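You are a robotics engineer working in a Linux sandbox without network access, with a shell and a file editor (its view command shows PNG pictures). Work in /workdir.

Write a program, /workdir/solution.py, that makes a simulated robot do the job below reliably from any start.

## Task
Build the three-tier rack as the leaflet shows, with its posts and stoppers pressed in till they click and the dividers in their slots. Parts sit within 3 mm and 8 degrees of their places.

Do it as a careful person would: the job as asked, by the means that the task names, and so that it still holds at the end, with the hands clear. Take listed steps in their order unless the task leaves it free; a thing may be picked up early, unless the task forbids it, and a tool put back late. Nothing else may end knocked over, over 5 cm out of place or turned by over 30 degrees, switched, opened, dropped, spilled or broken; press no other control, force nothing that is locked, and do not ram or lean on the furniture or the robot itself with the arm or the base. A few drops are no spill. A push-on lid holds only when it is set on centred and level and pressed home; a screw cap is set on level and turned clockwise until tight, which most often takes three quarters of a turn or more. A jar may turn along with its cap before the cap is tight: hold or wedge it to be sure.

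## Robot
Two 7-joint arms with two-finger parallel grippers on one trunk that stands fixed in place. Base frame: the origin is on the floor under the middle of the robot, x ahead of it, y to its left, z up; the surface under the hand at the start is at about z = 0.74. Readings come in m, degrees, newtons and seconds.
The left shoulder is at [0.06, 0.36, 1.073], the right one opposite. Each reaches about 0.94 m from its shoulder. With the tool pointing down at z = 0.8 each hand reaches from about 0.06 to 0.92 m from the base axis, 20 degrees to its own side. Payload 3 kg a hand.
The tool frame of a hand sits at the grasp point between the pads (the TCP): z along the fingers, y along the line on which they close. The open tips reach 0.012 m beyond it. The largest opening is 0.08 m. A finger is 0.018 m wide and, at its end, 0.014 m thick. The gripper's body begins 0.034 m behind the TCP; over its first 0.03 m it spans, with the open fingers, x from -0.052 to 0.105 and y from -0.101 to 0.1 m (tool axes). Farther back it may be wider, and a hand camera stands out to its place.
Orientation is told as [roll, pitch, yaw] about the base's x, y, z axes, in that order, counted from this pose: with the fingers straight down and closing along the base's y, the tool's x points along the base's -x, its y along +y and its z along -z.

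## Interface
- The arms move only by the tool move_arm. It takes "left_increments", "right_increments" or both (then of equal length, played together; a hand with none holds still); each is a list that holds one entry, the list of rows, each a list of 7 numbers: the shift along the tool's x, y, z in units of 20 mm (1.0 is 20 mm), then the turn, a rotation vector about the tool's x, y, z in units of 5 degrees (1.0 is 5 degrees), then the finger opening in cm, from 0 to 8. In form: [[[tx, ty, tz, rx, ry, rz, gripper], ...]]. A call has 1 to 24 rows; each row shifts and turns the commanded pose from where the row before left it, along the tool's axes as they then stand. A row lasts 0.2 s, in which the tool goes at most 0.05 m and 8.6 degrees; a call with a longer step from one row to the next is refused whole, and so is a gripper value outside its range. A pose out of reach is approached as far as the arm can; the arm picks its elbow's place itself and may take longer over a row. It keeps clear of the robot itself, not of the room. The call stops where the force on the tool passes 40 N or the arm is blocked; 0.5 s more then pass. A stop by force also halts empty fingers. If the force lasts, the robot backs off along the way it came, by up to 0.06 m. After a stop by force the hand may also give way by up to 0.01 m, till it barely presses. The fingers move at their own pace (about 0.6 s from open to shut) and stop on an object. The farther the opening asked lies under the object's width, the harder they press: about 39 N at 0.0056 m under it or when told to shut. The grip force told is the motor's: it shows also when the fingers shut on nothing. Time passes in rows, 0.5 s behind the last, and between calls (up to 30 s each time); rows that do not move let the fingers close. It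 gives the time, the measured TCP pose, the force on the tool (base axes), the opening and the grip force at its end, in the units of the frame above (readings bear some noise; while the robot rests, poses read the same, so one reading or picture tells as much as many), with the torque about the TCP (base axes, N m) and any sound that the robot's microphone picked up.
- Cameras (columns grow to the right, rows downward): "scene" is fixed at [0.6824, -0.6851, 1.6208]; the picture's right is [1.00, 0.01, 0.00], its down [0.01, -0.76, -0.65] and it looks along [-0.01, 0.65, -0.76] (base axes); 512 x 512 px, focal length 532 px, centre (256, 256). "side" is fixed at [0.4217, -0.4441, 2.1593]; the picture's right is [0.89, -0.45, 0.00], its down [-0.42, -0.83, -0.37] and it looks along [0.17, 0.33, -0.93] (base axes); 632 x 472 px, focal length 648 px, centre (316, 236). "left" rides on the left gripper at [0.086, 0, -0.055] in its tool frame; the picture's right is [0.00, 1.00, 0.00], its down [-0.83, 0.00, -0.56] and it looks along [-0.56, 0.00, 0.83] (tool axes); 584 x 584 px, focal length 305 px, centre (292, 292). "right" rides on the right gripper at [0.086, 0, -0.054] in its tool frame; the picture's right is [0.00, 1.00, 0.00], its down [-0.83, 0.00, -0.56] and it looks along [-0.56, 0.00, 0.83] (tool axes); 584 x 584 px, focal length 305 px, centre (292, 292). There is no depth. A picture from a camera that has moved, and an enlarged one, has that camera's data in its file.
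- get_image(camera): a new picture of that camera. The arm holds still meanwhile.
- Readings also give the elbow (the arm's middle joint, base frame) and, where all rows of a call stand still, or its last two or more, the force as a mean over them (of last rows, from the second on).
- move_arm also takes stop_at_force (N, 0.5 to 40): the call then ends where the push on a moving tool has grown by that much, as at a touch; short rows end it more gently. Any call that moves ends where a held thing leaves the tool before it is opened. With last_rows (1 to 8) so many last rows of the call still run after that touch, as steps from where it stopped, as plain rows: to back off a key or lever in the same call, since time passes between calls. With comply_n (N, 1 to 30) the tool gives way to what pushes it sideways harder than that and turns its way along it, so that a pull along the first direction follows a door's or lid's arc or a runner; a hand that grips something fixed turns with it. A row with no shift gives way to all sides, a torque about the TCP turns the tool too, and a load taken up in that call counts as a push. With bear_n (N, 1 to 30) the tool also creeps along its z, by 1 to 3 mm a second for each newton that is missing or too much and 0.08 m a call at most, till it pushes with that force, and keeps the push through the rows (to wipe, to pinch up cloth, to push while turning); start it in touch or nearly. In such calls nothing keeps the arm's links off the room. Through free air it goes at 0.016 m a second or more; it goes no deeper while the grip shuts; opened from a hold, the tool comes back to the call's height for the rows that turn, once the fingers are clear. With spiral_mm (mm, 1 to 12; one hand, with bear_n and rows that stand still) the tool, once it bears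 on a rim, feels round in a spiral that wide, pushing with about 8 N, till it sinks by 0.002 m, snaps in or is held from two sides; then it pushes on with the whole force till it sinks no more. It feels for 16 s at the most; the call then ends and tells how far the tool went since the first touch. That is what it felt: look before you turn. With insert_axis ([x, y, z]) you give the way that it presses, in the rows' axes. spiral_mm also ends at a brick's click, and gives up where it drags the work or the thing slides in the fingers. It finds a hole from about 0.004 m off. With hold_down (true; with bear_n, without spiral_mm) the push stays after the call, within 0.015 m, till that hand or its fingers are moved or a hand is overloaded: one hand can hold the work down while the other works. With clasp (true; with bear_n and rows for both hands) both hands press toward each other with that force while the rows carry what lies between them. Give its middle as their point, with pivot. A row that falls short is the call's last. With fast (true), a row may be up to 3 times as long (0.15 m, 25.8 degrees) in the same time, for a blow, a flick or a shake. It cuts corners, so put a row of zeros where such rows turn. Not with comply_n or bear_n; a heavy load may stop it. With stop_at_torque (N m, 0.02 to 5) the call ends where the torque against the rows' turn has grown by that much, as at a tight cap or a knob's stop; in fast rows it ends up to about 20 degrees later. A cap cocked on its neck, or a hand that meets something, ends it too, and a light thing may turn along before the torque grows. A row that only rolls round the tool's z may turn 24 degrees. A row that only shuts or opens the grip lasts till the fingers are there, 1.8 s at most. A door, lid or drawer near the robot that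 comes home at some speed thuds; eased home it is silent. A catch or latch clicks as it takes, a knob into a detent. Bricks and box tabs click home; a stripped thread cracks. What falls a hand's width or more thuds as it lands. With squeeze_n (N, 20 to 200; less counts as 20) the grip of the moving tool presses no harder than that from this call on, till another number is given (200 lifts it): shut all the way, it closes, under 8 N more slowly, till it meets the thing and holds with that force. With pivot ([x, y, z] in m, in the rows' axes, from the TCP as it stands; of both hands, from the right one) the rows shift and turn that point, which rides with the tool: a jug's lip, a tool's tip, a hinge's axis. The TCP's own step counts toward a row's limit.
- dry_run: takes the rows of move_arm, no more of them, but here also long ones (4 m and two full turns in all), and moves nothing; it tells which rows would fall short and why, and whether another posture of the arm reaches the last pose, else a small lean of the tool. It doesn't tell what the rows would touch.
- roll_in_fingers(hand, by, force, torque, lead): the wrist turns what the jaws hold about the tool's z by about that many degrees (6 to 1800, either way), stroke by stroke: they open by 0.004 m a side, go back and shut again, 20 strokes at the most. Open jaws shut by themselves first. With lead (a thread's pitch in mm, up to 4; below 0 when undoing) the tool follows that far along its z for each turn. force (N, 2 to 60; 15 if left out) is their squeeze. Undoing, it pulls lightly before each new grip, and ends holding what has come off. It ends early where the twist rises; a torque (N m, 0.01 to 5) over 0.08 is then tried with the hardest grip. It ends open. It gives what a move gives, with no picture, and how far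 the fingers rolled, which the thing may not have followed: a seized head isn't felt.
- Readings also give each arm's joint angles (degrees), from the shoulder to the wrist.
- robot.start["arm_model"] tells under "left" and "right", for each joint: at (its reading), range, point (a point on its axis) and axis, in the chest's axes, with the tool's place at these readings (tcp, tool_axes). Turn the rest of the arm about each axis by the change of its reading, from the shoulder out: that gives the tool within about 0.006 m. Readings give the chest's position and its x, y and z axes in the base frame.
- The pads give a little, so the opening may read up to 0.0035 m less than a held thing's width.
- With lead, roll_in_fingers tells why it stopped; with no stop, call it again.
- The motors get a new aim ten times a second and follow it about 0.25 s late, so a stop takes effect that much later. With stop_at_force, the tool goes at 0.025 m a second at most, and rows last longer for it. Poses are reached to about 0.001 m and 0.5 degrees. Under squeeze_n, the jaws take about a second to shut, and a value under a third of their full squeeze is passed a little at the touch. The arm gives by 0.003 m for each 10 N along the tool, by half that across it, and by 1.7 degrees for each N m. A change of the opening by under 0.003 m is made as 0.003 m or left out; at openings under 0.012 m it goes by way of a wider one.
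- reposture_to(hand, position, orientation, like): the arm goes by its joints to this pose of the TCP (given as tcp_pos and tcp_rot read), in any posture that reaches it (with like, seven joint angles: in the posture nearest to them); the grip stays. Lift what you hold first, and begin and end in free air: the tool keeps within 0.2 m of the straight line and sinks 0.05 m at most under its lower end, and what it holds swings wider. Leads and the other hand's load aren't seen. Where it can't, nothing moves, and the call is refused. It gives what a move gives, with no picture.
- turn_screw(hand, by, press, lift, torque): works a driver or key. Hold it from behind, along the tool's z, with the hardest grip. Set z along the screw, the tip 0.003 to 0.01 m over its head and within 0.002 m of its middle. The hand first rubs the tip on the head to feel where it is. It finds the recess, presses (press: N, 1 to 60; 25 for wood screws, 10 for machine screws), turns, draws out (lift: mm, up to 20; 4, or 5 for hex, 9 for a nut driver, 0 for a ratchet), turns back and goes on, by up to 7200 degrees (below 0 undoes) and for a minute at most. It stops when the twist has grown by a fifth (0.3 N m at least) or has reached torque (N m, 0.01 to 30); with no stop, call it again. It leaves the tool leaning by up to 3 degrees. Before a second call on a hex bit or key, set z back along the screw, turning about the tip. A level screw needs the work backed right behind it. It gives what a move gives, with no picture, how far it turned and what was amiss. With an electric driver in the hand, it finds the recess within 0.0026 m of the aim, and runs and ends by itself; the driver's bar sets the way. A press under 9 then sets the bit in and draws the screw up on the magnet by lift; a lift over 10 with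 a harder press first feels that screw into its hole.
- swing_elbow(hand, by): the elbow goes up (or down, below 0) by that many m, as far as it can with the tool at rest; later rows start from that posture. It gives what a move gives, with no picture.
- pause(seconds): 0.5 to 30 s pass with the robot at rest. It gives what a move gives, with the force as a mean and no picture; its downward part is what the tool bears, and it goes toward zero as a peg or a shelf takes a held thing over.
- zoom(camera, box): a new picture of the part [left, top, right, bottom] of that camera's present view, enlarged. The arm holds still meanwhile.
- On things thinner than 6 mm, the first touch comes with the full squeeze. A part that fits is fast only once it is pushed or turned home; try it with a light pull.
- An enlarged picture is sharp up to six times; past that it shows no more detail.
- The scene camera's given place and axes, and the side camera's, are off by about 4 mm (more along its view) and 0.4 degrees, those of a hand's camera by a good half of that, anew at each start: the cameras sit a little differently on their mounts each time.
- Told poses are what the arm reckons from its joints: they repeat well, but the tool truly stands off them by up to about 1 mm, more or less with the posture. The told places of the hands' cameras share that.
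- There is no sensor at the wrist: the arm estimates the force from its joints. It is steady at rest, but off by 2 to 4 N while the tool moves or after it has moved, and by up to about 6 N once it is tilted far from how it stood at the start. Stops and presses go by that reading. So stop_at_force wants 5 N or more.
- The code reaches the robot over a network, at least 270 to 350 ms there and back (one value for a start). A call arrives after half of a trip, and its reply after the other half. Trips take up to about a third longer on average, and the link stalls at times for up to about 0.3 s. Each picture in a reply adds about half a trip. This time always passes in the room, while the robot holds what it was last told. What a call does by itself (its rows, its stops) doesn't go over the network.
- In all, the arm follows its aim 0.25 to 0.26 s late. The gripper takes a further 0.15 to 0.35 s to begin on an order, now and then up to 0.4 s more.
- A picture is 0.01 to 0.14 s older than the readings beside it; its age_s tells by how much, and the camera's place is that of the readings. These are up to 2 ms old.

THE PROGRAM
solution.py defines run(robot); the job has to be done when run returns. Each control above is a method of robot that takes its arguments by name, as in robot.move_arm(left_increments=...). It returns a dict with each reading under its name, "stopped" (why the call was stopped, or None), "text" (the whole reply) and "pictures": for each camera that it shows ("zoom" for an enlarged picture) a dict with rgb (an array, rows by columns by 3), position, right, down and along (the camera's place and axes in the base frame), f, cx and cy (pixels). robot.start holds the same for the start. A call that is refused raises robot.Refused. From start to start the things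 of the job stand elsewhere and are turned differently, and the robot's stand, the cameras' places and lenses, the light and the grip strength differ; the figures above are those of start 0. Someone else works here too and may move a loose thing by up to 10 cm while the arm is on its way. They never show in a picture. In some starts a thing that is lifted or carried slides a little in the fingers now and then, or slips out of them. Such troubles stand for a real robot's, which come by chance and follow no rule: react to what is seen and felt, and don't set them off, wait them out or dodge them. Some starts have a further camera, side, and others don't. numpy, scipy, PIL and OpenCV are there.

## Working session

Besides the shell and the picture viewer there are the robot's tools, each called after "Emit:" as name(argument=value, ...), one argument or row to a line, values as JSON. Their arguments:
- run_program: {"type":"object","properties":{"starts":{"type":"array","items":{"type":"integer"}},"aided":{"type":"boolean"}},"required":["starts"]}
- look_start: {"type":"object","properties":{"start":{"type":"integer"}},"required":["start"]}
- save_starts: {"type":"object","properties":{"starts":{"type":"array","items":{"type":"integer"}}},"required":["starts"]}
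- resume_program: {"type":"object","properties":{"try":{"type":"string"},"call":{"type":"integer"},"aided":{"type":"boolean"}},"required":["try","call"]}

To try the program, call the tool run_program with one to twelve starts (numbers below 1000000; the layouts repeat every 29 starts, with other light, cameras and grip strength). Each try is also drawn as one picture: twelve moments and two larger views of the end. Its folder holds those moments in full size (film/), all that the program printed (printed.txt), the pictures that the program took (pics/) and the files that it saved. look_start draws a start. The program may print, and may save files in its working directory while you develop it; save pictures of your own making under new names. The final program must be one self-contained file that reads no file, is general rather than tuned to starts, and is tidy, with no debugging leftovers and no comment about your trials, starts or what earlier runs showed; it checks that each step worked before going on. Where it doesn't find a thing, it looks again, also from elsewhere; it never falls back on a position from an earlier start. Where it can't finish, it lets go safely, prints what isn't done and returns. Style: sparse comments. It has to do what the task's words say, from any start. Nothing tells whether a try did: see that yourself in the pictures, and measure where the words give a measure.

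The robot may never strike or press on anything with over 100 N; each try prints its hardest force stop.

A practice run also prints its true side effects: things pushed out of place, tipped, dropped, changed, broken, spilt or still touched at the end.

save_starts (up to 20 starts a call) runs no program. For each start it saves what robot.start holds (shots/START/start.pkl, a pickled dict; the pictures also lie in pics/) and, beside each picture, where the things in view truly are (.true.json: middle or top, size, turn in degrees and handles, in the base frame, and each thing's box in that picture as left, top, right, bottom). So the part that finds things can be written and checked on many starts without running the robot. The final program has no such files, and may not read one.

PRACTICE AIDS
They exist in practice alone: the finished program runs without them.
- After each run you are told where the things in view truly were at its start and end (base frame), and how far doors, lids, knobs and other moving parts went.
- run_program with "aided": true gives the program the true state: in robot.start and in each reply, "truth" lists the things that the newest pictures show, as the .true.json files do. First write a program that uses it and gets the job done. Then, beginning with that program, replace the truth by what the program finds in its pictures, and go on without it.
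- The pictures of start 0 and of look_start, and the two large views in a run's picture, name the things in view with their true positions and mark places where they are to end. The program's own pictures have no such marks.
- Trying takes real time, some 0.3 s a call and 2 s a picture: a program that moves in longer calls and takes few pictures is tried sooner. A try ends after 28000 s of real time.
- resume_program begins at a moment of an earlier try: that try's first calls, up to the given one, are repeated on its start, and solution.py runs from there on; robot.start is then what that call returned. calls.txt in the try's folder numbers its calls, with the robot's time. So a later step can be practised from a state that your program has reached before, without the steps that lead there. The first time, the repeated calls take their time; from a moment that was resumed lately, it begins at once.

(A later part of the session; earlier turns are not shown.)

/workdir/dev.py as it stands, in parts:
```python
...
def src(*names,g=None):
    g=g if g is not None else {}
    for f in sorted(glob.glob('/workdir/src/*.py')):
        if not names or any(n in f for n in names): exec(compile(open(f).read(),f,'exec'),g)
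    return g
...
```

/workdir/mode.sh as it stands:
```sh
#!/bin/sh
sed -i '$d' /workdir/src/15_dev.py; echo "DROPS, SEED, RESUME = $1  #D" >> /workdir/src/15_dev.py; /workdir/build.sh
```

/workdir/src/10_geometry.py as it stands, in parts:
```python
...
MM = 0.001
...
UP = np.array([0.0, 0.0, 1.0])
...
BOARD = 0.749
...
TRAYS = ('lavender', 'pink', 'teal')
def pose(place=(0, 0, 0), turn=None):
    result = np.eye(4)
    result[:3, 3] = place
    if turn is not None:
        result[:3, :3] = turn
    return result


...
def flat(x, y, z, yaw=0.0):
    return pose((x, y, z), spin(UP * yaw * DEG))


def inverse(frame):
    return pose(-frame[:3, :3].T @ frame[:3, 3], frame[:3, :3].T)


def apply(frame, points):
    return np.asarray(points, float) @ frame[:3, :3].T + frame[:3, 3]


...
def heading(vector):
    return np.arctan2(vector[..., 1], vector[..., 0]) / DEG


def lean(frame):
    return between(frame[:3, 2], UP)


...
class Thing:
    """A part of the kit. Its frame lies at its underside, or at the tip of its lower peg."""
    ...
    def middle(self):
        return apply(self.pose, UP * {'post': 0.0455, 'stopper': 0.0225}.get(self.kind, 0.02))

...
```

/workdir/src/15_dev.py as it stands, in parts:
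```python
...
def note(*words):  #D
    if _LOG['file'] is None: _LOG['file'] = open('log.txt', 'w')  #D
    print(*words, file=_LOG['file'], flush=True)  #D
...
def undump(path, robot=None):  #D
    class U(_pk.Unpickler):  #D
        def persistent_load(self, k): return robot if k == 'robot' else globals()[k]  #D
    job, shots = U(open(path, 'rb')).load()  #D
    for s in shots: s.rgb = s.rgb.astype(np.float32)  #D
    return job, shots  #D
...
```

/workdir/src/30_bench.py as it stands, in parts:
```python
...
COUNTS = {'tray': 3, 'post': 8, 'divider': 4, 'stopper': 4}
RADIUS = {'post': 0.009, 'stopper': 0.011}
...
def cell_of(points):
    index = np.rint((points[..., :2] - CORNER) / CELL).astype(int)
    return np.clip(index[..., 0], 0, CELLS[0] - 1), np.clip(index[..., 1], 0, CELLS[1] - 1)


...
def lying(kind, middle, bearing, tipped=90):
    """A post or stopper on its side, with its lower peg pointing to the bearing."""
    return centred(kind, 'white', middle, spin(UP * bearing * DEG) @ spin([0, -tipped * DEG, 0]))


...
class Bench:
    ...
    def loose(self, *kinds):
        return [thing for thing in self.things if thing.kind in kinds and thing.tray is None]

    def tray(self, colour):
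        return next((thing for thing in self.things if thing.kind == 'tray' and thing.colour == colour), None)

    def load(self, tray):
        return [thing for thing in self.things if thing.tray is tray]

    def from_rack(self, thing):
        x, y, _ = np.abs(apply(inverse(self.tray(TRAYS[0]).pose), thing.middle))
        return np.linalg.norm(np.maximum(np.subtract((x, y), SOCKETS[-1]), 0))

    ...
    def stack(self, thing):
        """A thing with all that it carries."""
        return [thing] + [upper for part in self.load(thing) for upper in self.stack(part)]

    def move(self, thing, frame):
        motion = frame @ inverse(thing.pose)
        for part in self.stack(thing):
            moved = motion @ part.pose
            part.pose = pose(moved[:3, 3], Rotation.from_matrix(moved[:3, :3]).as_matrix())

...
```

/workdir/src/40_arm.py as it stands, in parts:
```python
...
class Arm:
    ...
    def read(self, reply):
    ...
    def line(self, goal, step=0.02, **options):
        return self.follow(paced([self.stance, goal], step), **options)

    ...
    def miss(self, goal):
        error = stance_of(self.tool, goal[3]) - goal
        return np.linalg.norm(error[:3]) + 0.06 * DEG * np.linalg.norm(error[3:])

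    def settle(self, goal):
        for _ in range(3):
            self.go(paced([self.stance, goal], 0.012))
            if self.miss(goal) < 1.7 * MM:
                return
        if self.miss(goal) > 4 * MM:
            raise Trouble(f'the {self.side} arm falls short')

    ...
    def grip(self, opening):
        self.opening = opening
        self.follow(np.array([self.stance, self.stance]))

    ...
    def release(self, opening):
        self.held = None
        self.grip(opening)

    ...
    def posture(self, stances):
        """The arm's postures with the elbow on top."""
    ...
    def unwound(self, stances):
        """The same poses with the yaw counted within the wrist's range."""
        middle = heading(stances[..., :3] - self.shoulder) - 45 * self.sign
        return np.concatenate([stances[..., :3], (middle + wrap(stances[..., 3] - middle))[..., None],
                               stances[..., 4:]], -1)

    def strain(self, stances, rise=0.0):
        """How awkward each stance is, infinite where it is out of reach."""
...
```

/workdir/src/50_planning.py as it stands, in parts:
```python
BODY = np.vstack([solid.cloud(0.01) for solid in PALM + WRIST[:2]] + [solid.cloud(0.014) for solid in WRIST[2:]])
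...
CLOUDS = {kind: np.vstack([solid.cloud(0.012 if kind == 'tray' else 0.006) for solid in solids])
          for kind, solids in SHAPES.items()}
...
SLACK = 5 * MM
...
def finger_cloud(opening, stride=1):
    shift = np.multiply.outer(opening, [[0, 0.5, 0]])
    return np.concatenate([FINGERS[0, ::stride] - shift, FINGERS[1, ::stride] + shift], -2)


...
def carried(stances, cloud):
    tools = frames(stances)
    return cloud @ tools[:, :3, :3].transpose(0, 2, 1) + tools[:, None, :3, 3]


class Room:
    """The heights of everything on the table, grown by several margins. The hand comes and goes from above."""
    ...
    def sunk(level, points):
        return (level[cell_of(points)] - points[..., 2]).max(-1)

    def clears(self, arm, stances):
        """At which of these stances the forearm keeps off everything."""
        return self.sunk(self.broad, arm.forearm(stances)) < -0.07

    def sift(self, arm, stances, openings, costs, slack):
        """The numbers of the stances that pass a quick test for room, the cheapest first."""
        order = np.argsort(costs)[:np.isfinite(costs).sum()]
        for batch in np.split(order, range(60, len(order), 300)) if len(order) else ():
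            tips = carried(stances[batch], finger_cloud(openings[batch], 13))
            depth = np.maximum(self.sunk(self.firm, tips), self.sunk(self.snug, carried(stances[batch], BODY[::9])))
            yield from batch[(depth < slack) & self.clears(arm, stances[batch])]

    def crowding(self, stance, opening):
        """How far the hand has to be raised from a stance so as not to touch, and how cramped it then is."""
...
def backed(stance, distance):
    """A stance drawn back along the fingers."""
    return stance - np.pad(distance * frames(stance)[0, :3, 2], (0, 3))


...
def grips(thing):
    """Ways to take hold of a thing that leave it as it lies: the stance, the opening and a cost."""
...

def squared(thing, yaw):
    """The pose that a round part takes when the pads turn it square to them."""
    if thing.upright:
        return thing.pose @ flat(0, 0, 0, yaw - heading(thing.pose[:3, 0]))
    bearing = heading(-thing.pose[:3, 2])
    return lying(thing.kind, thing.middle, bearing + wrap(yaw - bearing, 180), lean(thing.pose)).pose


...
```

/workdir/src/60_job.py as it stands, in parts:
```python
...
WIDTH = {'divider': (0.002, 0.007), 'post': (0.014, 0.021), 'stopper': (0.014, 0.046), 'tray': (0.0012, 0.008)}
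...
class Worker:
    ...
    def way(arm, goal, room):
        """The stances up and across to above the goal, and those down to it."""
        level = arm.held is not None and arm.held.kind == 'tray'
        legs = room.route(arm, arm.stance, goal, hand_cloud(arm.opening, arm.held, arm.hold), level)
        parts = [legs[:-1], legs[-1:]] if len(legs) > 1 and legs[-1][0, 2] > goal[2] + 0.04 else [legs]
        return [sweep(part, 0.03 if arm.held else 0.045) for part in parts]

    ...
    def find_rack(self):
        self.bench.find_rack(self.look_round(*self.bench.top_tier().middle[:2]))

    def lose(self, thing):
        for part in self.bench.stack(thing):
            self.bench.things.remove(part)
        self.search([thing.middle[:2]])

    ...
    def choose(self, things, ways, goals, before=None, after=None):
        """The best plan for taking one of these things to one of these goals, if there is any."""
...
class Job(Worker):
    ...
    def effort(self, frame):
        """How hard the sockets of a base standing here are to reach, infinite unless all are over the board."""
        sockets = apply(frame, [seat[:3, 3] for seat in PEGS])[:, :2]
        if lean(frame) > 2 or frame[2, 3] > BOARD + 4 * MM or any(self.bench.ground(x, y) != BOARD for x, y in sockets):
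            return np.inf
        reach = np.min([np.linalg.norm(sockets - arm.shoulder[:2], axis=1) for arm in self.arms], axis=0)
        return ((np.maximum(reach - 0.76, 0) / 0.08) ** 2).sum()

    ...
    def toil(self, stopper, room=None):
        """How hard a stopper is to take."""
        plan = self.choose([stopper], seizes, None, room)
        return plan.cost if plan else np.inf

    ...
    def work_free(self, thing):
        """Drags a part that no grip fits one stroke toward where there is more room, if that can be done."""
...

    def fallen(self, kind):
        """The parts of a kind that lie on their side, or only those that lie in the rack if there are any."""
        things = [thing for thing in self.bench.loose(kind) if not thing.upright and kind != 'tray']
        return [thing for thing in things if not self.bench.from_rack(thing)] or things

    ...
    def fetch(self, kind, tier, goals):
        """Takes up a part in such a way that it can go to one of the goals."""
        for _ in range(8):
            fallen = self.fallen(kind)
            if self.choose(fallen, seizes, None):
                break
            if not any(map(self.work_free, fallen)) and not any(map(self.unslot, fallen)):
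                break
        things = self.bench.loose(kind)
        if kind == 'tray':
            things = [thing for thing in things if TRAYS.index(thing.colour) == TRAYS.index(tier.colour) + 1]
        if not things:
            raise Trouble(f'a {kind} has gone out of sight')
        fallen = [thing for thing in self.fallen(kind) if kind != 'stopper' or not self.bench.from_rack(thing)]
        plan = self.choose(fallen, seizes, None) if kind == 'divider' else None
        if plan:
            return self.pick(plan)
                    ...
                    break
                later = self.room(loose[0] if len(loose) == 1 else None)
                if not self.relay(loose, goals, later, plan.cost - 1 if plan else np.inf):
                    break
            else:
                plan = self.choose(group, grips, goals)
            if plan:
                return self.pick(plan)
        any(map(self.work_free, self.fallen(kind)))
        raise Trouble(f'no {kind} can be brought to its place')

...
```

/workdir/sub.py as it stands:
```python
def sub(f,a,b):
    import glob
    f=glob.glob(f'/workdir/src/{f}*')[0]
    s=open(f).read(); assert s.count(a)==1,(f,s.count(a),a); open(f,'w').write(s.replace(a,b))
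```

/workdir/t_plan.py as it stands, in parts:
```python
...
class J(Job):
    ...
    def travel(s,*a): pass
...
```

```bash
cd /workdir && cat > t_ring.py <<'EOF'
from dev import *
import time,sys,os
G=src(); globals().update(G)
path=sys.argv[1]; kind=sys.argv[2] if len(sys.argv)>2 else 'stopper'
job,shots=undump('/workdir/'+path); os.chdir('/tmp')
b=job.bench; base=b.tray('lavender'); print('base',base.middle,round(heading(base.pose[:3,0])),'kit',b.kit.pose[:2,3])
for t in b.loose('stopper'): print('loose',t.middle,round(lean(t.pose)),round(heading(-t.pose[:3,2])),apply(inverse(base.pose),t.middle))
for t in b.loose(*COUNTS):
    if t is not base: b.things.remove(t)
hit=[]
G['Worker'].drag=lambda self,*a: hit.append('d')
G['Worker'].shove=lambda self,*a: hit.append('s')
room=job.room(); rng=np.random.default_rng(0); t0=time.time()
res={}
for bearing in range(0,360,15):
    row=''
    for gap in (0,0.012,0.03,0.05):
        hb=rng.uniform(0,360); d=flat(0,0,0,bearing)[:3,0]; rack=Room(b,b.stack(base)).top
        for r in np.arange(0.05,0.3,0.002):
            t=lying(kind,np.append((base.middle+r*d)[:2],BOARD+RADIUS[kind]),hb)
            if (rack[cell_of(apply(t.pose,CLOUDS[kind]))]<0.9).all(): break
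        m=base.middle+(r+gap)*d; t=lying(kind,np.append(m[:2],BOARD+RADIUS[kind]),hb)
        under=room.top[cell_of(apply(t.pose,CLOUDS[kind]))]
        if under.max()>BOARD+MM: row+=' '; continue
        b.things.append(t); hit.clear()
        row+='G' if np.isfinite(job.toil(t)) else (hit[0] if job.work_free(t) else '.')
        b.things.remove(t)
    print(bearing,row,np.round(apply(inverse(b.kit.pose),m)[:2],3),flush=True)
print(time.time()-t0)
EOF
(timeout 570 python3 t_ring.py runs/031_start168/trouble1024.pkl > /tmp/r1.txt 2>&1 &  timeout 570 python3 t_ring.py runs/032_start156/trouble1444.pkl > /tmp/r2.txt 2>&1; wait); head -3 /tmp/r1.txt /tmp/r2.txt; paste <(tail -25 /tmp/r1.txt) <(tail -25 /tmp/r2.txt)
```

```text
==> /tmp/r1.txt <==
base [ 0.745  -0.0531  0.7694] 90 kit [ 0.5903 -0.0503]
loose [0.6556 0.0346 0.7604] 90 94 [0.0883 0.0889 0.0111]
0 .... [ 0.283 -0.003]

==> /tmp/r2.txt <==
base [ 0.7844 -0.0693  0.7695] 89 kit [ 0.6282 -0.0642]
loose [ 0.7019 -0.1845  0.7609] 86 -17 [-0.1173  0.0796  0.0113]
0  ... [0.282 0.001]
0 .... [ 0.283 -0.003]	0  ... [0.282 0.001]
15 .... [0.282 0.031]	15 .... [0.281 0.035]
30 .... [0.276 0.067]	30  ... [0.274 0.07 ]
45   .d [0.283 0.126]	45  ... [0.286 0.134]
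60 ddGG [0.253 0.167]	60 dddG [0.248 0.165]
75 .dGG [0.2   0.165]	75  dGG [0.196 0.161]
90 ..dG [0.155 0.157]	90 .ddG [0.153 0.154]
105 .dGG [0.112 0.158]	105 .dGG [0.111 0.154]
120 .GG  [0.058 0.165]	120 .GG  [0.057 0.162]
135  dGG [0.044 0.108]	135 ..GG [0.045 0.105]
150  .G  [0.037 0.065]	150 ddG  [0.035 0.065]
165  GG  [0.031 0.03 ]	165 dGG  [0.03  0.029]
180  GG  [ 0.031 -0.003]	180 dGG  [ 0.028 -0.004]
195  GG  [ 0.025 -0.037]	195 dGG  [ 0.026 -0.04 ]
210  dG  [ 0.025 -0.078]	210 .dG  [ 0.025 -0.082]
225 ddGG [ 0.028 -0.13 ]	225 dGGG [ 0.025 -0.139]
240  d   [ 0.059 -0.169]	240 dd   [ 0.064 -0.17 ]
255  .dG [ 0.114 -0.153]	255 ..dG [ 0.118 -0.157]
270  .dG [ 0.155 -0.159]	270 ..dG [ 0.16  -0.162]
285  .dG [ 0.195 -0.153]	285 .ddG [ 0.202 -0.157]
300  dGG [ 0.25  -0.167]	300 .dGG [ 0.257 -0.168]
315 ddGG [ 0.286 -0.134]	315  ... [ 0.267 -0.108]
330 .... [ 0.276 -0.073]	330 .... [ 0.275 -0.067]
345 .... [ 0.282 -0.037]	345  ... [ 0.281 -0.032]
158.47043585777283	183.5288643836975
```

```bash
cd /workdir && cat > e.py <<'EOF'
from sub import sub
sub('50', '''def presses(thing):''', '''def handles(base, posts):
    """Grips by which the rack slides without tipping: on the base's walls, or from the side on the posts in it."""
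    yield from grips(base)
    for post, rise, yaw, pitch in itertools.product(posts, (-0.01, 0.005, 0.02), range(0, 360, 15), (55, 65, 75, 85)):
        for sign in (-1, 1):
            yield np.array([*(post.middle + rise * UP), yaw, 0, sign * pitch]), 0.04, 50 * (rise + 0.01)


def presses(thing):''')
sub('60', '''    def pass_over(self, giver, goals):''', '''    def slide(self, plan, shift):
        """Slides the rack over the board."""
        arm, base = plan.arm, plan.thing
        arm.opening = plan.opening
        self.travel(arm, backed(plan.pick, 0.06))
        arm.settle(backed(plan.pick, 0.04))
        if not arm.line(plan.pick, 0.005, stop_at_force=10) or arm.miss(plan.pick) < 4 * MM:
            arm.grip(0.0)
            start = arm.stance
            if arm.width > WIDTH['tray'][0]:
                arm.line(start + np.pad(shift, (0, 3)), 0.004, stop_at_force=15)
            arm.release(plan.opening)
            self.bench.move(base, pose((arm.stance - start)[:3] * (1, 1, 0)) @ base.pose)
        arm.line(backed(arm.stance, 0.06), 0.01)
        self.find_rack()

    def pass_over(self, giver, goals):''')
sub('60', '''    def unslot(self, thing):''', '''    def give_room(self, thing):
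        """Slides the rack aside if it is what keeps the hands from a part."""
        bench = self.bench
        base, *upper = bench.stack(bench.tray(TRAYS[0]))
        gap, without = bench.from_rack(thing), self.room(base)
        if not 0 < gap < 0.1:
            return False
        others = [part for part in bench.things if part not in [base, *upper, thing]]
        lane, outline, moves = Room(bench, others), apply(base.pose, CLOUDS['tray']) * (1, 1, 0) + UP * BOARD, []
        for bearing in range(0, 360, 15):
            shifts = np.arange(1, 21)[:, None] * 0.01 * (bench.kit.pose @ flat(0, 0, 0, bearing))[:3, 0]
            shifts = shifts[np.cumsum(lane.sunk(lane.tight, outline + shifts[:, None]) > MM) == 0]
            gaps = [bench.from_rack(moved(thing, -shift)) for shift in shifts]
            moves += [(self.effort(pose(shifts[k]) @ base.pose) + k / 8 + 100 * max(gap - min(gaps[:k + 1]), 0),
                       shifts[k]) for k in range(len(shifts))[::-2] if gap + 0.02 < gaps[k] < 0.13 and min(gaps[:k + 1])]
        posts, best = [part for part in bench.load(base) if part.kind == 'post'], (14, None, None)
        for cost, shift in sorted(moves, key=lambda move: move[0]):
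            if cost + 1 < best[0]:
                cost += self.toil(thing, Room(bench, others + [thing] + [moved(part, shift) for part in [base, *upper]]))
                plan = cost < best[0] and self.choose([base], lambda _: handles(base, posts),
                                                      [(pose(shift) @ base.pose, 0)], None, without)
                best = (cost, plan, shift) if plan else best
        note('give room', thing, len(moves), best[1] and (round(best[0], 1), best[1].arm.side, round(best[1].cost, 1), st(best[1].pick), mm(best[2])))  #D
        if best[1]:
            self.slide(*best[1:])
            self.lose(thing)
        return bool(best[1])

    def unslot(self, thing):''')
sub('30', '''def lying(kind,''', '''def moved(thing, shift):
    return Thing(thing.kind, thing.colour, pose(shift) @ thing.pose)


def lying(kind,''')
sub('60', '''                ghost = Thing(thing.kind, thing.colour, pose(shifts[k]) @ thing.pose)
''', '''                ghost = moved(thing, shifts[k])
''')
EOF
python3 e.py && cat > t_room.py <<'EOF'
from dev import *
import time,sys,os
G=src(); globals().update(G)
os.chdir('/tmp'); G['note']=print
G['Worker'].slide=lambda self,*a: None
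G['Worker'].lose=lambda self,*a: None
for p in sys.argv[1:]:
    job,shots=undump('/workdir/'+p)
    for t in job.bench.loose('stopper','post','divider'):
        if np.isinf(job.toil(t)):
            t0=time.time(); print(t,t.middle,job.give_room(t),round(time.time()-t0,1))
EOF
python3 t_room.py runs/031_start168/trouble1024.pkl runs/032_start156/trouble1444.pkl
```

```text
give room white stopper 58 (np.float64(3.5), 'left', np.float64(5.5), '(0.6767 -0.1525 0.8110 -150.0 0.0 75.0)', [30.0, 51.9, 0.0])
white stopper [0.6556 0.0346 0.7604] True 1.4
give room white stopper 59 (np.float64(2.9), 'right', np.float64(4.5), '(0.7180 0.0315 0.8109 150.0 0.0 75.0)', [-33.7, 61.4, 0.0])
white stopper [ 0.7019 -0.1845  0.7609] True 0.7
```

```bash
cd /workdir && cat > t_x.py <<'EOF'
from dev import *
import time,sys,os
G=src(); globals().update(G)
os.chdir('/tmp')
for p in sys.argv[1:]:
  job,shots=undump('/workdir/'+p); b=job.bench; base=b.tray('lavender'); room=job.room()
  posts=[x for x in b.load(base) if x.kind=='post']
  for arm in job.arms:
    P,O,C=(np.array(v) for v in zip(*handles(base,posts))); P=arm.unwound(P); S=arm.strain(P,0.05)
    out=[]
    for k in room.sift(arm,P,O,C+S,SLACK):
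        r,c=room.crowding(P[k],O[k])
        if r<SLACK: out.append((C[k]+S[k]+c,k,c))
    for c,k,cc in sorted(out)[:12]:
        po=arm.posture(P[k]); print(arm.side,round(c,1),round(cc,1),st(P[k]),[round(float(v[0]),2) for v in po[:4]],po.wrist[0])
EOF
python3 t_x.py runs/031_start168/trouble1024.pkl; grep -n "TROUBLE" runs/031_start168/log.txt | head; ls runs/031_start168/*.pkl | grep -v "insp\|search" | tail -14; awk '$2>840 && $2<915' runs/031_start168/calls.txt | tail -32
```

```text
left 3.6 1.2 (0.6767 -0.1525 0.8110 -150.0 0.0 75.0) [0.7, 82.96, 74.97, -55.76] [ 0.4781 -0.1829  0.9121]
left 4.2 1.2 (0.6767 -0.1525 0.8260 -150.0 0.0 75.0) [0.69, 82.95, 74.98, -55.85] [ 0.478  -0.1829  0.927 ]
left 4.8 0.4 (0.6767 -0.1525 0.8410 -150.0 0.0 85.0) [0.7, 90.31, 81.91, -53.96] [ 0.4663 -0.1916  0.9104]
left 4.8 1.2 (0.6767 -0.1525 0.8410 -150.0 0.0 75.0) [0.69, 82.9, 75.02, -56.08] [ 0.4779 -0.1828  0.9418]
left 4.9 1.0 (0.6767 -0.1525 0.8260 -150.0 0.0 85.0) [0.7, 90.28, 81.91, -54.07] [ 0.4662 -0.1915  0.8952]
592:TROUBLE the white stopper is not where it was 
596:TROUBLE no stopper can be brought to its place 
600:TROUBLE no stopper can be brought to its place 
618:TROUBLE no stopper can be brought to its place 
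622:TROUBLE no stopper can be brought to its place 
626:TROUBLE no stopper can be brought to its place 
639:TROUBLE no stopper can be brought to its place 
643:TROUBLE no stopper can be brought to its place 
647:TROUBLE no stopper can be brought to its place 
runs/031_start168/job0411.pkl
runs/031_start168/job0456.pkl
runs/031_start168/job0508.pkl
runs/031_start168/job0554.pkl
runs/031_start168/job0590.pkl
runs/031_start168/job0625.pkl
runs/031_start168/job0660.pkl
runs/031_start168/job0703.pkl
runs/031_start168/job0753.pkl
runs/031_start168/job0811.pkl
runs/031_start168/job0857.pkl
runs/031_start168/trouble0909.pkl
runs/031_start168/trouble0968.pkl
runs/031_start168/trouble1024.pkl
410 840.1 s reposture_to
411 841.6 s move_arm
412 845.7 s move_arm
413 846.0 s get_image
414 846.6 s zoom
415 848.1 s move_arm
416 848.5 s get_image
417 849.0 s zoom
418 850.6 s move_arm
419 853.6 s move_arm
420 855.0 s move_arm
421 856.7 s move_arm
422 880.6 s move_arm
423 882.3 s reposture_to
424 884.0 s move_arm
425 884.3 s get_image
426 889.6 s move_arm
427 891.3 s reposture_to
428 897.0 s move_arm
429 898.1 s move_arm
430 900.1 s reposture_to
431 900.5 s get_image
432 904.6 s move_arm
433 905.0 s get_image
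434 909.3 s move_arm
435 910.7 s reposture_to
436 911.1 s get_image
```

```bash
cd /workdir && cat > t_x.py <<'EOF'
from dev import *
import time,sys,os
G=src(); globals().update(G)
os.chdir('/tmp')
for p in sys.argv[1:]:
  job,shots=undump('/workdir/'+p); b=job.bench; base=b.tray('lavender'); room=job.room()
  posts=[x for x in b.load(base) if x.kind=='post']
  for arm in job.arms:
    post=max(posts,key=lambda p:arm.sign*p.middle[1]-p.middle[0]); print(arm.side,post.middle)
    for pitch in (-75,-65,75,85):
     for pointing in range(-30,135,15):
      yaw=-arm.sign*pointing+180*(pitch>0)
      P=arm.unwound(np.array([*(post.middle+UP*(0.02 if pitch<0 else 0)),yaw,0,pitch])); po=arm.posture(P)
      print(pitch,pointing,st(P),round(arm.strain(P,.05)[0],1),[round(float(v[0]),2) for v in po[:4]],'tips',mm(room.sunk(room.firm,carried(P,finger_cloud(0.04))[0])),'body',mm(room.sunk(room.snug,carried(P,BODY)[0])),room.clears(arm,P))
EOF
python3 t_x.py runs/031_start168/trouble1024.pkl
```

```text
left [0.6754 0.0455 0.8208]
-75 -30 (0.6754 0.0455 0.8408 30.0 0.0 -75.0) inf [0.55, 101.89, 66.26, 145.3] tips 169.2 body 169.4 [ True]
-75 -15 (0.6754 0.0455 0.8408 15.0 0.0 -75.0) inf [0.52, 123.63, 57.56, 151.82] tips 170.7 body 17.0 [ True]
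-75 0 (0.6754 0.0455 0.8408 0.0 0.0 -75.0) inf [0.5, 147.33, 50.99, 160.08] tips 170.7 body 17.0 [ True]
-75 15 (0.6754 0.0455 0.8408 -15.0 0.0 -75.0) inf [0.51, 171.41, 47.05, 170.45] tips 163.2 body 17.0 [ True]
-75 30 (0.6754 0.0455 0.8408 -30.0 0.0 -75.0) inf [0.52, 177.3, 46.15, -177.63] tips 187.8 body 1.5 [ True]
-75 45 (0.6754 0.0455 0.8408 -45.0 0.0 -75.0) inf [0.51, 162.06, 48.25, -166.15] tips 187.1 body 10.4 [ True]
-75 60 (0.6754 0.0455 0.8408 -60.0 0.0 -75.0) inf [0.51, 137.93, 53.27, -156.62] tips 183.1 body 14.8 [ True]
-75 75 (0.6754 0.0455 0.8408 -75.0 0.0 -75.0) 2.7 [0.53, 114.81, 60.74, -149.09] tips 170.5 body 17.0 [ True]
-75 90 (0.6754 0.0455 0.8408 -90.0 0.0 -75.0) 1.9 [0.57, 94.26, 70.14, -143.14] tips 169.8 body 17.0 [ True]
-75 105 (0.6754 0.0455 0.8408 -105.0 0.0 -75.0) 1.6 [0.61, 77.49, 80.39, -138.4] tips 168.3 body 140.2 [ True]
-75 120 (0.6754 0.0455 0.8408 -120.0 0.0 -75.0) 1.8 [0.67, 66.34, 93.07, -134.19] tips 170.7 body 169.2 [ True]
-65 -30 (0.6754 0.0455 0.8408 30.0 0.0 -65.0) inf [0.55, 96.82, 56.92, 139.7] tips 170.9 body 162.6 [ True]
-65 -15 (0.6754 0.0455 0.8408 15.0 0.0 -65.0) inf [0.52, 119.54, 46.71, 145.06] tips 172.1 body 126.4 [ True]
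-65 0 (0.6754 0.0455 0.8408 0.0 0.0 -65.0) inf [0.5, 144.91, 37.97, 153.3] tips 172.1 body 2.2 [ True]
-65 15 (0.6754 0.0455 0.8408 -15.0 0.0 -65.0) inf [0.51, 170.22, 32.01, 166.13] tips 162.8 body 2.2 [ True]
-65 30 (0.6754 0.0455 0.8408 -30.0 0.0 -65.0) inf [0.52, 179.97, 30.5, -176.46] tips 183.6 body -13.3 [ True]
-65 45 (0.6754 0.0455 0.8408 -45.0 0.0 -65.0) inf [0.51, 160.65, 33.89, -160.46] tips 188.3 body -1.4 [ True]
-65 60 (0.6754 0.0455 0.8408 -60.0 0.0 -65.0) inf [0.51, 134.81, 41.14, -149.64] tips 180.0 body 110.9 [ True]
-65 75 (0.6754 0.0455 0.8408 -75.0 0.0 -65.0) 2.1 [0.53, 110.24, 50.57, -142.69] tips 171.9 body 110.9 [ True]
-65 90 (0.6754 0.0455 0.8408 -90.0 0.0 -65.0) 1.4 [0.56, 89.01, 61.09, -138.16] tips 171.9 body 110.9 [ True]
-65 105 (0.6754 0.0455 0.8408 -105.0 0.0 -65.0) 1.3 [0.6, 72.08, 71.96, -135.3] tips 169.5 body 145.0 [ True]
-65 120 (0.6754 0.0455 0.8408 -120.0 0.0 -65.0) 1.3 [0.65, 60.17, 84.89, -133.54] tips 172.1 body 162.5 [ True]
75 -30 (0.6754 0.0455 0.8208 -150.0 0.0 75.0) 1.9 [0.56, 102.34, 66.43, -33.43] tips 189.2 body 189.4 [ True]
75 -15 (0.6754 0.0455 0.8208 -165.0 0.0 75.0) inf [0.52, 124.11, 58.2, -26.82] tips 190.7 body -18.0 [ True]
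75 0 (0.6754 0.0455 0.8208 -180.0 0.0 75.0) inf [0.51, 147.57, 52.18, -18.7] tips 190.7 body -18.0 [ True]
75 15 (0.6754 0.0455 0.8208 -195.0 0.0 75.0) inf [0.52, 170.99, 48.69, -8.86] tips 183.2 body -18.0 [ True]
75 30 (0.6754 0.0455 0.8208 -210.0 0.0 75.0) inf [0.52, 179.04, 47.9, -357.81] tips 207.8 body -33.5 [ True]
75 45 (0.6754 0.0455 0.8208 -225.0 0.0 75.0) inf [0.51, 162.0, 49.74, -347.09] tips 207.1 body -24.3 [ True]
75 60 (0.6754 0.0455 0.8208 -240.0 0.0 75.0) inf [0.51, 138.3, 54.24, -337.93] tips 203.1 body 78.3 [ True]
75 75 (0.6754 0.0455 0.8208 105.0 0.0 75.0) inf [0.54, 115.3, 61.18, 29.56] tips 190.5 body 78.3 [ True]
75 90 (0.6754 0.0455 0.8208 90.0 0.0 75.0) 1.7 [0.57, 94.65, 70.17, 35.66] tips 189.8 body 78.3 [ True]
75 105 (0.6754 0.0455 0.8208 75.0 0.0 75.0) 1.5 [0.62, 77.69, 80.17, 40.65] tips 188.3 body 160.2 [ True]
75 120 (0.6754 0.0455 0.8208 60.0 0.0 75.0) 1.8 [0.67, 66.31, 92.78, 45.18] tips 190.7 body 189.2 [ True]
85 -30 (0.6754 0.0455 0.8208 -150.0 0.0 85.0) 2.4 [0.56, 105.87, 76.29, -29.62] tips 188.4 body 195.8 [ True]
85 -15 (0.6754 0.0455 0.8208 -165.0 0.0 85.0) inf [0.53, 126.31, 69.7, -22.35] tips 188.6 body 6.3 [ True]
85 0 (0.6754 0.0455 0.8208 -180.0 0.0 85.0) inf [0.51, 147.94, 65.59, -14.6] tips 188.9 body -9.2 [ True]
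85 15 (0.6754 0.0455 0.8208 -195.0 0.0 85.0) inf [0.51, 168.09, 63.6, -6.56] tips 188.9 body -9.4 [ True]
85 30 (0.6754 0.0455 0.8208 -210.0 0.0 85.0) inf [0.51, 177.49, 63.18, -358.4] tips 194.0 body -9.4 [ True]
85 45 (0.6754 0.0455 0.8208 -225.0 0.0 85.0) inf [0.51, 160.66, 64.17, -350.28] tips 191.1 body -9.2 [ True]
85 60 (0.6754 0.0455 0.8208 -240.0 0.0 85.0) inf [0.52, 139.48, 66.91, -342.33] tips 188.7 body 6.3 [ True]
85 75 (0.6754 0.0455 0.8208 105.0 0.0 85.0) inf [0.54, 118.07, 71.98, 25.25] tips 188.7 body 6.3 [ True]
85 90 (0.6754 0.0455 0.8208 90.0 0.0 85.0) 2.2 [0.58, 98.6, 79.53, 32.31] tips 188.5 body 6.3 [ True]
85 105 (0.6754 0.0455 0.8208 75.0 0.0 85.0) 1.9 [0.63, 82.93, 88.87, 38.89] tips 188.0 body 155.8 [ True]
85 120 (0.6754 0.0455 0.8208 60.0 0.0 85.0) 2.4 [0.68, 72.77, 101.02, 46.05] tips 188.9 body 195.7 [ True]
right [ 0.6767 -0.1525  0.821 ]
-75 -30 (0.6767 -0.1525 0.8410 -30.0 0.0 -75.0) inf [0.49, 114.87, 62.87, 152.73] tips 170.5 body 169.2 [ True]
-75 -15 (0.6767 -0.1525 0.8410 -15.0 0.0 -75.0) inf [0.47, 138.06, 56.43, 159.62] tips 170.5 body 25.6 [ True]
-75 0 (0.6767 -0.1525 0.8410 0.0 0.0 -75.0) inf [0.47, 161.89, 52.3, 167.96] tips 170.5 body 16.8 [ True]
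-75 15 (0.6767 -0.1525 0.8410 15.0 0.0 -75.0) inf [0.48, 178.37, 50.59, 177.59] tips 168.0 body 16.8 [ True]
-75 30 (0.6767 -0.1525 0.8410 30.0 0.0 -75.0) inf [0.47, 172.94, 51.17, -172.47] tips -80.2 body 7.2 [ True]
-75 45 (0.6767 -0.1525 0.8410 45.0 0.0 -75.0) inf [0.47, 149.54, 54.14, -163.45] tips -80.2 body 13.8 [ True]
-75 60 (0.6767 -0.1525 0.8410 60.0 0.0 -75.0) inf [0.48, 125.83, 59.5, -155.87] tips 48.1 body 13.8 [ True]
-75 75 (0.6767 -0.1525 0.8410 75.0 0.0 -75.0) 2.2 [0.51, 103.66, 67.01, -149.69] tips 155.6 body 13.8 [ True]
-75 90 (0.6767 -0.1525 0.8410 90.0 0.0 -75.0) 1.7 [0.55, 84.57, 75.91, -144.82] tips 170.5 body 13.8 [ True]
-75 105 (0.6767 -0.1525 0.8410 105.0 0.0 -75.0) 1.6 [0.61, 70.39, 85.68, -141.14] tips 170.5 body 13.8 [ True]
-75 120 (0.6767 -0.1525 0.8410 120.0 0.0 -75.0) 1.7 [0.66, 60.06, 98.24, -138.29] tips 170.5 body 169.2 [ True]
-65 -30 (0.6767 -0.1525 0.8410 -30.0 0.0 -65.0) inf [0.49, 111.43, 52.26, 146.81] tips 171.9 body 162.4 [ True]
-65 -15 (0.6767 -0.1525 0.8410 -15.0 0.0 -65.0) inf [0.47, 135.94, 43.93, 153.37] tips 171.9 body 135.3 [ True]
-65 0 (0.6767 -0.1525 0.8410 0.0 0.0 -65.0) inf [0.47, 161.23, 37.77, 163.06] tips 171.9 body 2.0 [ True]
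-65 15 (0.6767 -0.1525 0.8410 15.0 0.0 -65.0) inf [0.48, 179.07, 34.91, 176.44] tips 164.9 body -5.9 [ True]
-65 30 (0.6767 -0.1525 0.8410 30.0 0.0 -65.0) inf [0.47, 172.7, 35.92, -169.09] tips -54.4 body -4.5 [ True]
-65 45 (0.6767 -0.1525 0.8410 45.0 0.0 -65.0) inf [0.47, 148.14, 40.63, -157.57] tips -78.8 body -1.0 [ True]
-65 60 (0.6767 -0.1525 0.8410 60.0 0.0 -65.0) inf [0.48, 122.98, 48.05, -149.64] tips 52.9 body -1.0 [ True]
-65 75 (0.6767 -0.1525 0.8410 75.0 0.0 -65.0) 1.7 [0.51, 99.73, 57.14, -144.3] tips 157.9 body -1.0 [ True]
-65 90 (0.6767 -0.1525 0.8410 90.0 0.0 -65.0) 1.3 [0.55, 80.14, 66.73, -140.85] tips 169.6 body -1.0 [ True]
-65 105 (0.6767 -0.1525 0.8410 105.0 0.0 -65.0) 1.3 [0.59, 65.14, 77.08, -138.98] tips 171.9 body 126.2 [ True]
-65 120 (0.6767 -0.1525 0.8410 120.0 0.0 -65.0) 1.3 [0.64, 54.48, 89.56, -138.38] tips 171.9 body 162.4 [ True]
75 -30 (0.6767 -0.1525 0.8210 150.0 0.0 75.0) inf [0.5, 115.37, 63.35, -25.81] tips 190.5 body 189.2 [ True]
75 -15 (0.6767 -0.1525 0.8210 165.0 0.0 75.0) inf [0.48, 138.4, 57.49, -18.98] tips 190.5 body 45.6 [ True]
75 0 (0.6767 -0.1525 0.8210 180.0 0.0 75.0) inf [0.47, 161.78, 53.93, -11.04] tips 190.5 body -18.2 [ True]
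75 15 (0.6767 -0.1525 0.8210 195.0 0.0 75.0) inf [0.49, 179.84, 52.52, -2.19] tips 188.0 body -18.2 [ True]
75 30 (0.6767 -0.1525 0.8210 210.0 0.0 75.0) inf [0.48, 172.34, 52.99, -353.13] tips -60.2 body -19.0 [ True]
75 45 (0.6767 -0.1525 0.8210 225.0 0.0 75.0) inf [0.47, 149.71, 55.5, -344.71] tips -60.2 body -19.0 [ True]
75 60 (0.6767 -0.1525 0.8210 240.0 0.0 75.0) inf [0.49, 126.29, 60.25, -337.34] tips 68.1 body -19.0 [ True]
75 75 (0.6767 -0.1525 0.8210 -105.0 0.0 75.0) 2.0 [0.52, 104.14, 67.24, 28.9] tips 175.6 body -19.0 [ True]
75 90 (0.6767 -0.1525 0.8210 -90.0 0.0 75.0) 1.5 [0.56, 84.9, 75.79, 33.98] tips 190.5 body -23.7 [ True]
75 105 (0.6767 -0.1525 0.8210 -75.0 0.0 75.0) 1.5 [0.61, 70.47, 85.32, 37.9] tips 190.5 body -23.7 [ True]
75 120 (0.6767 -0.1525 0.8210 -60.0 0.0 75.0) 1.6 [0.66, 59.96, 97.85, 41.03] tips 190.5 body 189.2 [ True]
85 -30 (0.6767 -0.1525 0.8210 150.0 0.0 85.0) inf [0.51, 117.19, 74.44, -21.74] tips 188.7 body 195.6 [ True]
85 -15 (0.6767 -0.1525 0.8210 165.0 0.0 85.0) inf [0.48, 138.78, 70.36, -14.9] tips 188.7 body -9.6 [ True]
85 0 (0.6767 -0.1525 0.8210 180.0 0.0 85.0) inf [0.47, 160.03, 68.51, -8.1] tips 188.7 body -5.7 [ True]
85 15 (0.6767 -0.1525 0.8210 195.0 0.0 85.0) inf [0.48, 176.89, 67.96, -1.55] tips 188.7 body 3.1 [ True]
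85 30 (0.6767 -0.1525 0.8210 210.0 0.0 85.0) inf [0.47, 169.01, 68.13, -355.08] tips -62.0 body 3.1 [ True]
85 45 (0.6767 -0.1525 0.8210 225.0 0.0 85.0) inf [0.48, 149.23, 69.25, -348.4] tips -62.0 body 3.1 [ True]
85 60 (0.6767 -0.1525 0.8210 240.0 0.0 85.0) inf [0.49, 127.45, 72.16, -341.52] tips -62.0 body 3.1 [ True]
85 75 (0.6767 -0.1525 0.8210 -105.0 0.0 85.0) 2.5 [0.53, 106.61, 77.55, 25.18] tips 83.7 body 3.1 [ True]
85 90 (0.6767 -0.1525 0.8210 -90.0 0.0 85.0) 2.0 [0.57, 88.4, 85.24, 31.35] tips 188.7 body -5.7 [ True]
85 105 (0.6767 -0.1525 0.8210 -75.0 0.0 85.0) 1.9 [0.62, 75.45, 94.09, 36.9] tips 188.7 body -9.4 [ True]
85 120 (0.6767 -0.1525 0.8210 -60.0 0.0 85.0) 2.3 [0.68, 66.07, 106.52, 42.56] tips 188.7 body 195.6 [ True]
```

```bash
cd /workdir && cat > e.py <<'EOF'
from sub import sub
import re
s=open('src/50_planning.py').read()
a=s.index('def handles('); b=s.index('def presses(')
s=s[:a]+s[b:]; open('src/50_planning.py','w').write(s)
sub('50', '''def squared(thing, yaw):''', '''def towed(arm, posts, shift, before, after):
    """The cost and the stance of the best grip from the side on one of these posts, to slide the rack this far."""
    stances = arm.unwound(np.array([(*post.middle, yaw, 0, pitch) for post in posts
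                                    for yaw in range(0, 360, 10) for pitch in (65, 75, 85)]))
    shift = np.pad(shift, (0, 3))
    costs = np.maximum(arm.strain(stances, 0.1), arm.strain(stances + shift, 0.1))
    for k in np.argsort(costs)[:np.isfinite(costs).sum()]:
        ends = np.array([stances[k], backed(stances[k], 0.06)])
        if all(room.sunk(room.snug, carried(way, BODY)).max() < -6 * MM and room.clears(arm, way).all()
               and np.isfinite(arm.strain(way)).all() for room, way in ((before, ends), (after, ends + shift))):
            return costs[k], stances[k]
    return np.inf, None


def squared(thing, yaw):''')
s=open('src/60_job.py').read()
a=s.index('    def slide('); b=s.index('    def pass_over(')
s=s[:a]+'''    def slide(self, arm, grip, opening, shift):
        """Slides the rack over the board."""
        base = self.bench.tray(TRAYS[0])
        arm.opening = opening
        self.travel(arm, backed(grip, 0.06))
        arm.settle(backed(grip, 0.04))
        if not arm.line(grip, 0.005, stop_at_force=10) or arm.miss(grip) < 4 * MM:
            arm.grip(0.0)
            start = arm.stance
            if arm.width > WIDTH['tray'][0]:
                arm.line(start + np.pad(shift, (0, 3)), 0.004, stop_at_force=15)
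            arm.release(opening)
            self.bench.move(base, pose((arm.stance - start)[:3] * (1, 1, 0)) @ base.pose)
        arm.line(backed(arm.stance, 0.06), 0.01)
        self.find_rack()

'''+s[b:]
a=s.index('    def give_room('); b=s.index('    def unslot(')
s=s[:a]+'''    def retreats(self, thing, others):
        """The shifts by which the rack can slide away from a part, each with a cost."""
        bench, lane = self.bench, Room(self.bench, others)
        base, gap = bench.tray(TRAYS[0]), bench.from_rack(thing)
        outline = apply(base.pose, CLOUDS['tray']) * (1, 1, 0) + UP * BOARD
        for bearing in range(0, 360, 15):
            least = gap
            for length in np.arange(0.01, 0.2, 0.015):
                shift = length * (bench.kit.pose @ flat(0, 0, 0, bearing))[:3, 0]
                later = bench.from_rack(moved(thing, -shift))
                least = min(least, later)
                if not least or later > 0.13 or lane.sunk(lane.tight, outline + shift) > MM:
                    break
                if later > gap + 0.02:
                    yield self.effort(pose(shift) @ base.pose) + 12 * length + 100 * (gap - least), shift

    def give_room(self, thing):
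        """Slides the rack aside if it is what keeps the hands from a part. It is held low so that it cannot tip."""
        bench, before = self.bench, self.room()
        base, best = bench.tray(TRAYS[0]), None
        rack, limit = bench.stack(base), 14
        others = [part for part in bench.things if part not in rack + [thing]]
        posts = [part for part in bench.load(base) if part.kind == 'post']
        for cost, shift in sorted(self.retreats(thing, others), key=lambda move: move[0]):
            if cost + 1 > limit:
                break
            after = Room(bench, others + [thing] + [moved(part, shift) for part in rack])
            cost += self.toil(thing, after)
            if cost < limit:
                plan = self.choose([base], grips, [(pose(shift) @ base.pose, 0)], before)
                ways = [(0, plan.pick, plan.arm, plan.opening)] if plan else []
                ways += [(*towed(arm, posts, shift, before, after), arm, 0.04) for arm in self.arms if posts]
                for _, grip, arm, opening in sorted(ways, key=lambda way: way[0])[:1]:
                    if grip is not None:
                        best, limit = (arm, grip, opening, shift), cost
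        note('give room', thing, best and (round(limit, 1), best[0].side, round(best[0].strain(best[1])[0], 1), st(best[1]), mm(best[3])))  #D
        if best:
            self.slide(*best)
            self.lose(thing)
        return bool(best)

'''+s[b:]
open('src/60_job.py','w').write(s)
sub('60','''            if not any(map(self.work_free, fallen)) and not any(map(self.unslot, fallen)):
                break
''','''            if not self.free_one(fallen):
                break
''')
sub('60','''        any(map(self.work_free, self.fallen(kind)))
''','''        self.free_one(self.fallen(kind)) or any(map(self.give_room, things))
''')
sub('60','''    def fallen(self, kind):''','''    def free_one(self, things):
        return any(remedy(thing) for remedy in (self.give_room, self.work_free, self.unslot) for thing in things)

    def fallen(self, kind):''')
EOF
python3 e.py && python3 t_room.py runs/031_start168/trouble1024.pkl runs/032_start156/trouble1444.pkl
sed -i "s/^G\['Worker'\].shove=.*/G['Worker'].slide=lambda self,*a: hit.append('s'); G['Worker'].lose=lambda self,*a: None/; s/job.work_free(t)/job.free_one([t])/" t_ring.py
(timeout 560 python3 t_ring.py runs/031_start168/trouble1024.pkl > /tmp/r1.txt 2>&1 &  timeout 560 python3 t_ring.py runs/032_start156/trouble1444.pkl > /tmp/r2.txt 2>&1; wait); paste <(tail -n +3 /tmp/r1.txt) <(tail -n +3 /tmp/r2.txt)
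```

```text
give room white stopper (np.float64(3.2), 'right', np.float64(1.4), '(0.6754 0.0455 0.8208 140.0 0.0 75.0)', [14.2, -53.1, 0.0])
white stopper [0.6556 0.0346 0.7604] True 1.0
give room white stopper (np.float64(3.0), 'right', np.float64(1.5), '(0.7130 -0.1664 0.8212 -80.0 0.0 75.0)', [-33.7, 61.4, 0.0])
white stopper [ 0.7019 -0.1845  0.7609] True 0.6
0 ..ss [ 0.283 -0.003]	0  ... [0.282 0.001]
15 .... [0.282 0.031]	15 .... [0.281 0.035]
30 s... [0.276 0.067]	30  ... [0.274 0.07 ]
45   ss [0.283 0.126]	45  s.. [0.286 0.134]
60 ssGG [0.253 0.167]	60 sssG [0.248 0.165]
75 ssGG [0.2   0.165]	75  sGG [0.196 0.161]
90 sssG [0.155 0.157]	90 sssG [0.153 0.154]
105 ssGG [0.112 0.158]	105 ssGG [0.111 0.154]
120 sGG  [0.058 0.165]	120 sGG  [0.057 0.162]
135  sGG [0.044 0.108]	135 ssGG [0.045 0.105]
150  sG  [0.037 0.065]	150 ssG  [0.035 0.065]
165  GG  [0.031 0.03 ]	165 sGG  [0.03  0.029]
180  GG  [ 0.031 -0.003]	180 sGG  [ 0.028 -0.004]
195  GG  [ 0.025 -0.037]	195 sGG  [ 0.026 -0.04 ]
210  sG  [ 0.025 -0.078]	210 ssG  [ 0.025 -0.082]
225 ssGG [ 0.028 -0.13 ]	225 sGGG [ 0.025 -0.139]
240  s   [ 0.059 -0.169]	240 ss   [ 0.064 -0.17 ]
255  ssG [ 0.114 -0.153]	255 sssG [ 0.118 -0.157]
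270  ssG [ 0.155 -0.159]	270 sssG [ 0.16  -0.162]
285  ssG [ 0.195 -0.153]	285 sssG [ 0.202 -0.157]
300  sGG [ 0.25  -0.167]	300 ssGG [ 0.257 -0.168]
315 ssGG [ 0.286 -0.134]	315  sss [ 0.267 -0.108]
330 .sss [ 0.276 -0.073]	330 .sss [ 0.275 -0.067]
345 .sss [ 0.282 -0.037]	345  s.. [ 0.281 -0.032]
95.9771237373352	113.21866703033447
```

```bash
cd /workdir && ./mode.sh "{}, 0, '/workdir/runs/031_start168'" && awk '$2>1325 && $2<1350' runs/032_start156/calls.txt; grep -n -B3 "TROUBLE" runs/032_start156/log.txt | cut -c1-120 | sed -n 1,40p
```

```text
2437 solution.py
601 1325.5 s move_arm
602 1326.9 s move_arm
603 1328.5 s move_arm
604 1332.1 s move_arm
605 1332.4 s get_image
606 1336.7 s move_arm
607 1337.0 s get_image
608 1341.1 s move_arm
609 1341.4 s get_image
586-      t892 l (0.5997 0.5700 1.1098 0.1 0.2 0.2) err [-0.1, 0.0, -0.1] [0.0, 0.2, 0.1] F [0.4, 0.6, 1.4] w 0.0796 q [
587-SPOIL white stopper
588-      t897 r (0.7223 -0.0572 1.0496 -17.3 0.0 -32.4) err [9.7, -88.9, 6.2] [-0.8, 0.1, 10.6] F [0.5, -0.7, -1.5] w 0
589:TROUBLE the white stopper slipped out 
--
846-   aim (0.7718 -0.3572 0.7653 130.0 0.0 -12.8) 6.8
847-SPOIL white stopper
848-      t1326 r (0.7317 -0.1601 1.0540 71.1 0.2 0.1) err [-17.5, 89.0, 46.0] [-26.6, 0.2, 1.1] F [-0.2, 1.4, -1.7] w 0
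849:TROUBLE the white stopper slipped out 
--
863-STEP stopper teal [ 0.8506 -0.1703  0.9853]
864-work free white stopper 44 [(-13.8, [-67.6, -18.1]), (-13.7, [106.1, -106.1]), (-13.4, [-43.5, -11.6]), (-13.3, [77.
865-work free white stopper 44 [(-13.8, [-67.6, -18.1]), (-13.7, [106.1, -106.1]), (-13.4, [-43.5, -11.6]), (-13.3, [77.
866:TROUBLE no stopper can be brought to its place 
867-STEP stopper teal [ 0.8506 -0.1703  0.9853]
868-work free white stopper 44 [(-13.8, [-67.6, -18.1]), (-13.7, [106.1, -106.1]), (-13.4, [-43.5, -11.6]), (-13.3, [77.
869-work free white stopper 44 [(-13.8, [-67.6, -18.1]), (-13.7, [106.1, -106.1]), (-13.4, [-43.5, -11.6]), (-13.3, [77.
870:TROUBLE no stopper can be brought to its place 
--
882-STEP stopper teal [ 0.8495 -0.1712  0.9853]
883-work free white stopper 44 [(-14.1, [-67.6, -18.1]), (-14.0, [106.1, -106.1]), (-13.6, [77.8, -77.8]), (-13.5, [-43.
884-work free white stopper 44 [(-14.1, [-67.6, -18.1]), (-14.0, [106.1, -106.1]), (-13.6, [77.8, -77.8]), (-13.5, [-43.
885:TROUBLE no stopper can be brought to its place 
886-STEP stopper teal [ 0.8495 -0.1712  0.9853]
887-work free white stopper 44 [(-14.1, [-67.6, -18.1]), (-14.0, [106.1, -106.1]), (-13.6, [77.8, -77.8]), (-13.5, [-43.
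888-work free white stopper 44 [(-14.1, [-67.6, -18.1]), (-14.0, [106.1, -106.1]), (-13.6, [77.8, -77.8]), (-13.5, [-43.
889:TROUBLE no stopper can be brought to its place 
890-STEP stopper teal [ 0.8495 -0.1712  0.9853]
891-work free white stopper 44 [(-14.1, [-67.6, -18.1]), (-14.0, [106.1, -106.1]), (-13.6, [77.8, -77.8]), (-13.5, [-43.
892-work free white stopper 44 [(-14.1, [-67.6, -18.1]), (-14.0, [106.1, -106.1]), (-13.6, [77.8, -77.8]), (-13.5, [-43.
893:TROUBLE no stopper can be brought to its place 
--
903-STEP stopper teal [ 0.8498 -0.1712  0.9856]
904-work free white stopper 53 [(-14.0, [-67.6, -18.1]), (-13.9, [106.1, -106.1]), (-13.5, [-43.5, -11.6]), (-13.5, [77.
905-work free white stopper 53 [(-14.0, [-67.6, -18.1]), (-13.9, [106.1, -106.1]), (-13.5, [-43.5, -11.6]), (-13.5, [77.
906:TROUBLE no stopper can be brought to its place 
907-STEP stopper teal [ 0.8498 -0.1712  0.9856]
908-work free white stopper 53 [(-14.0, [-67.6, -18.1]), (-13.9, [106.1, -106.1]), (-13.5, [-43.5, -11.6]), (-13.5, [77.
909-work free white stopper 53 [(-14.0, [-67.6, -18.1]), (-13.9, [106.1, -106.1]), (-13.5, [-43.5, -11.6]), (-13.5, [77.
910:TROUBLE no stopper can be brought to its place 
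```

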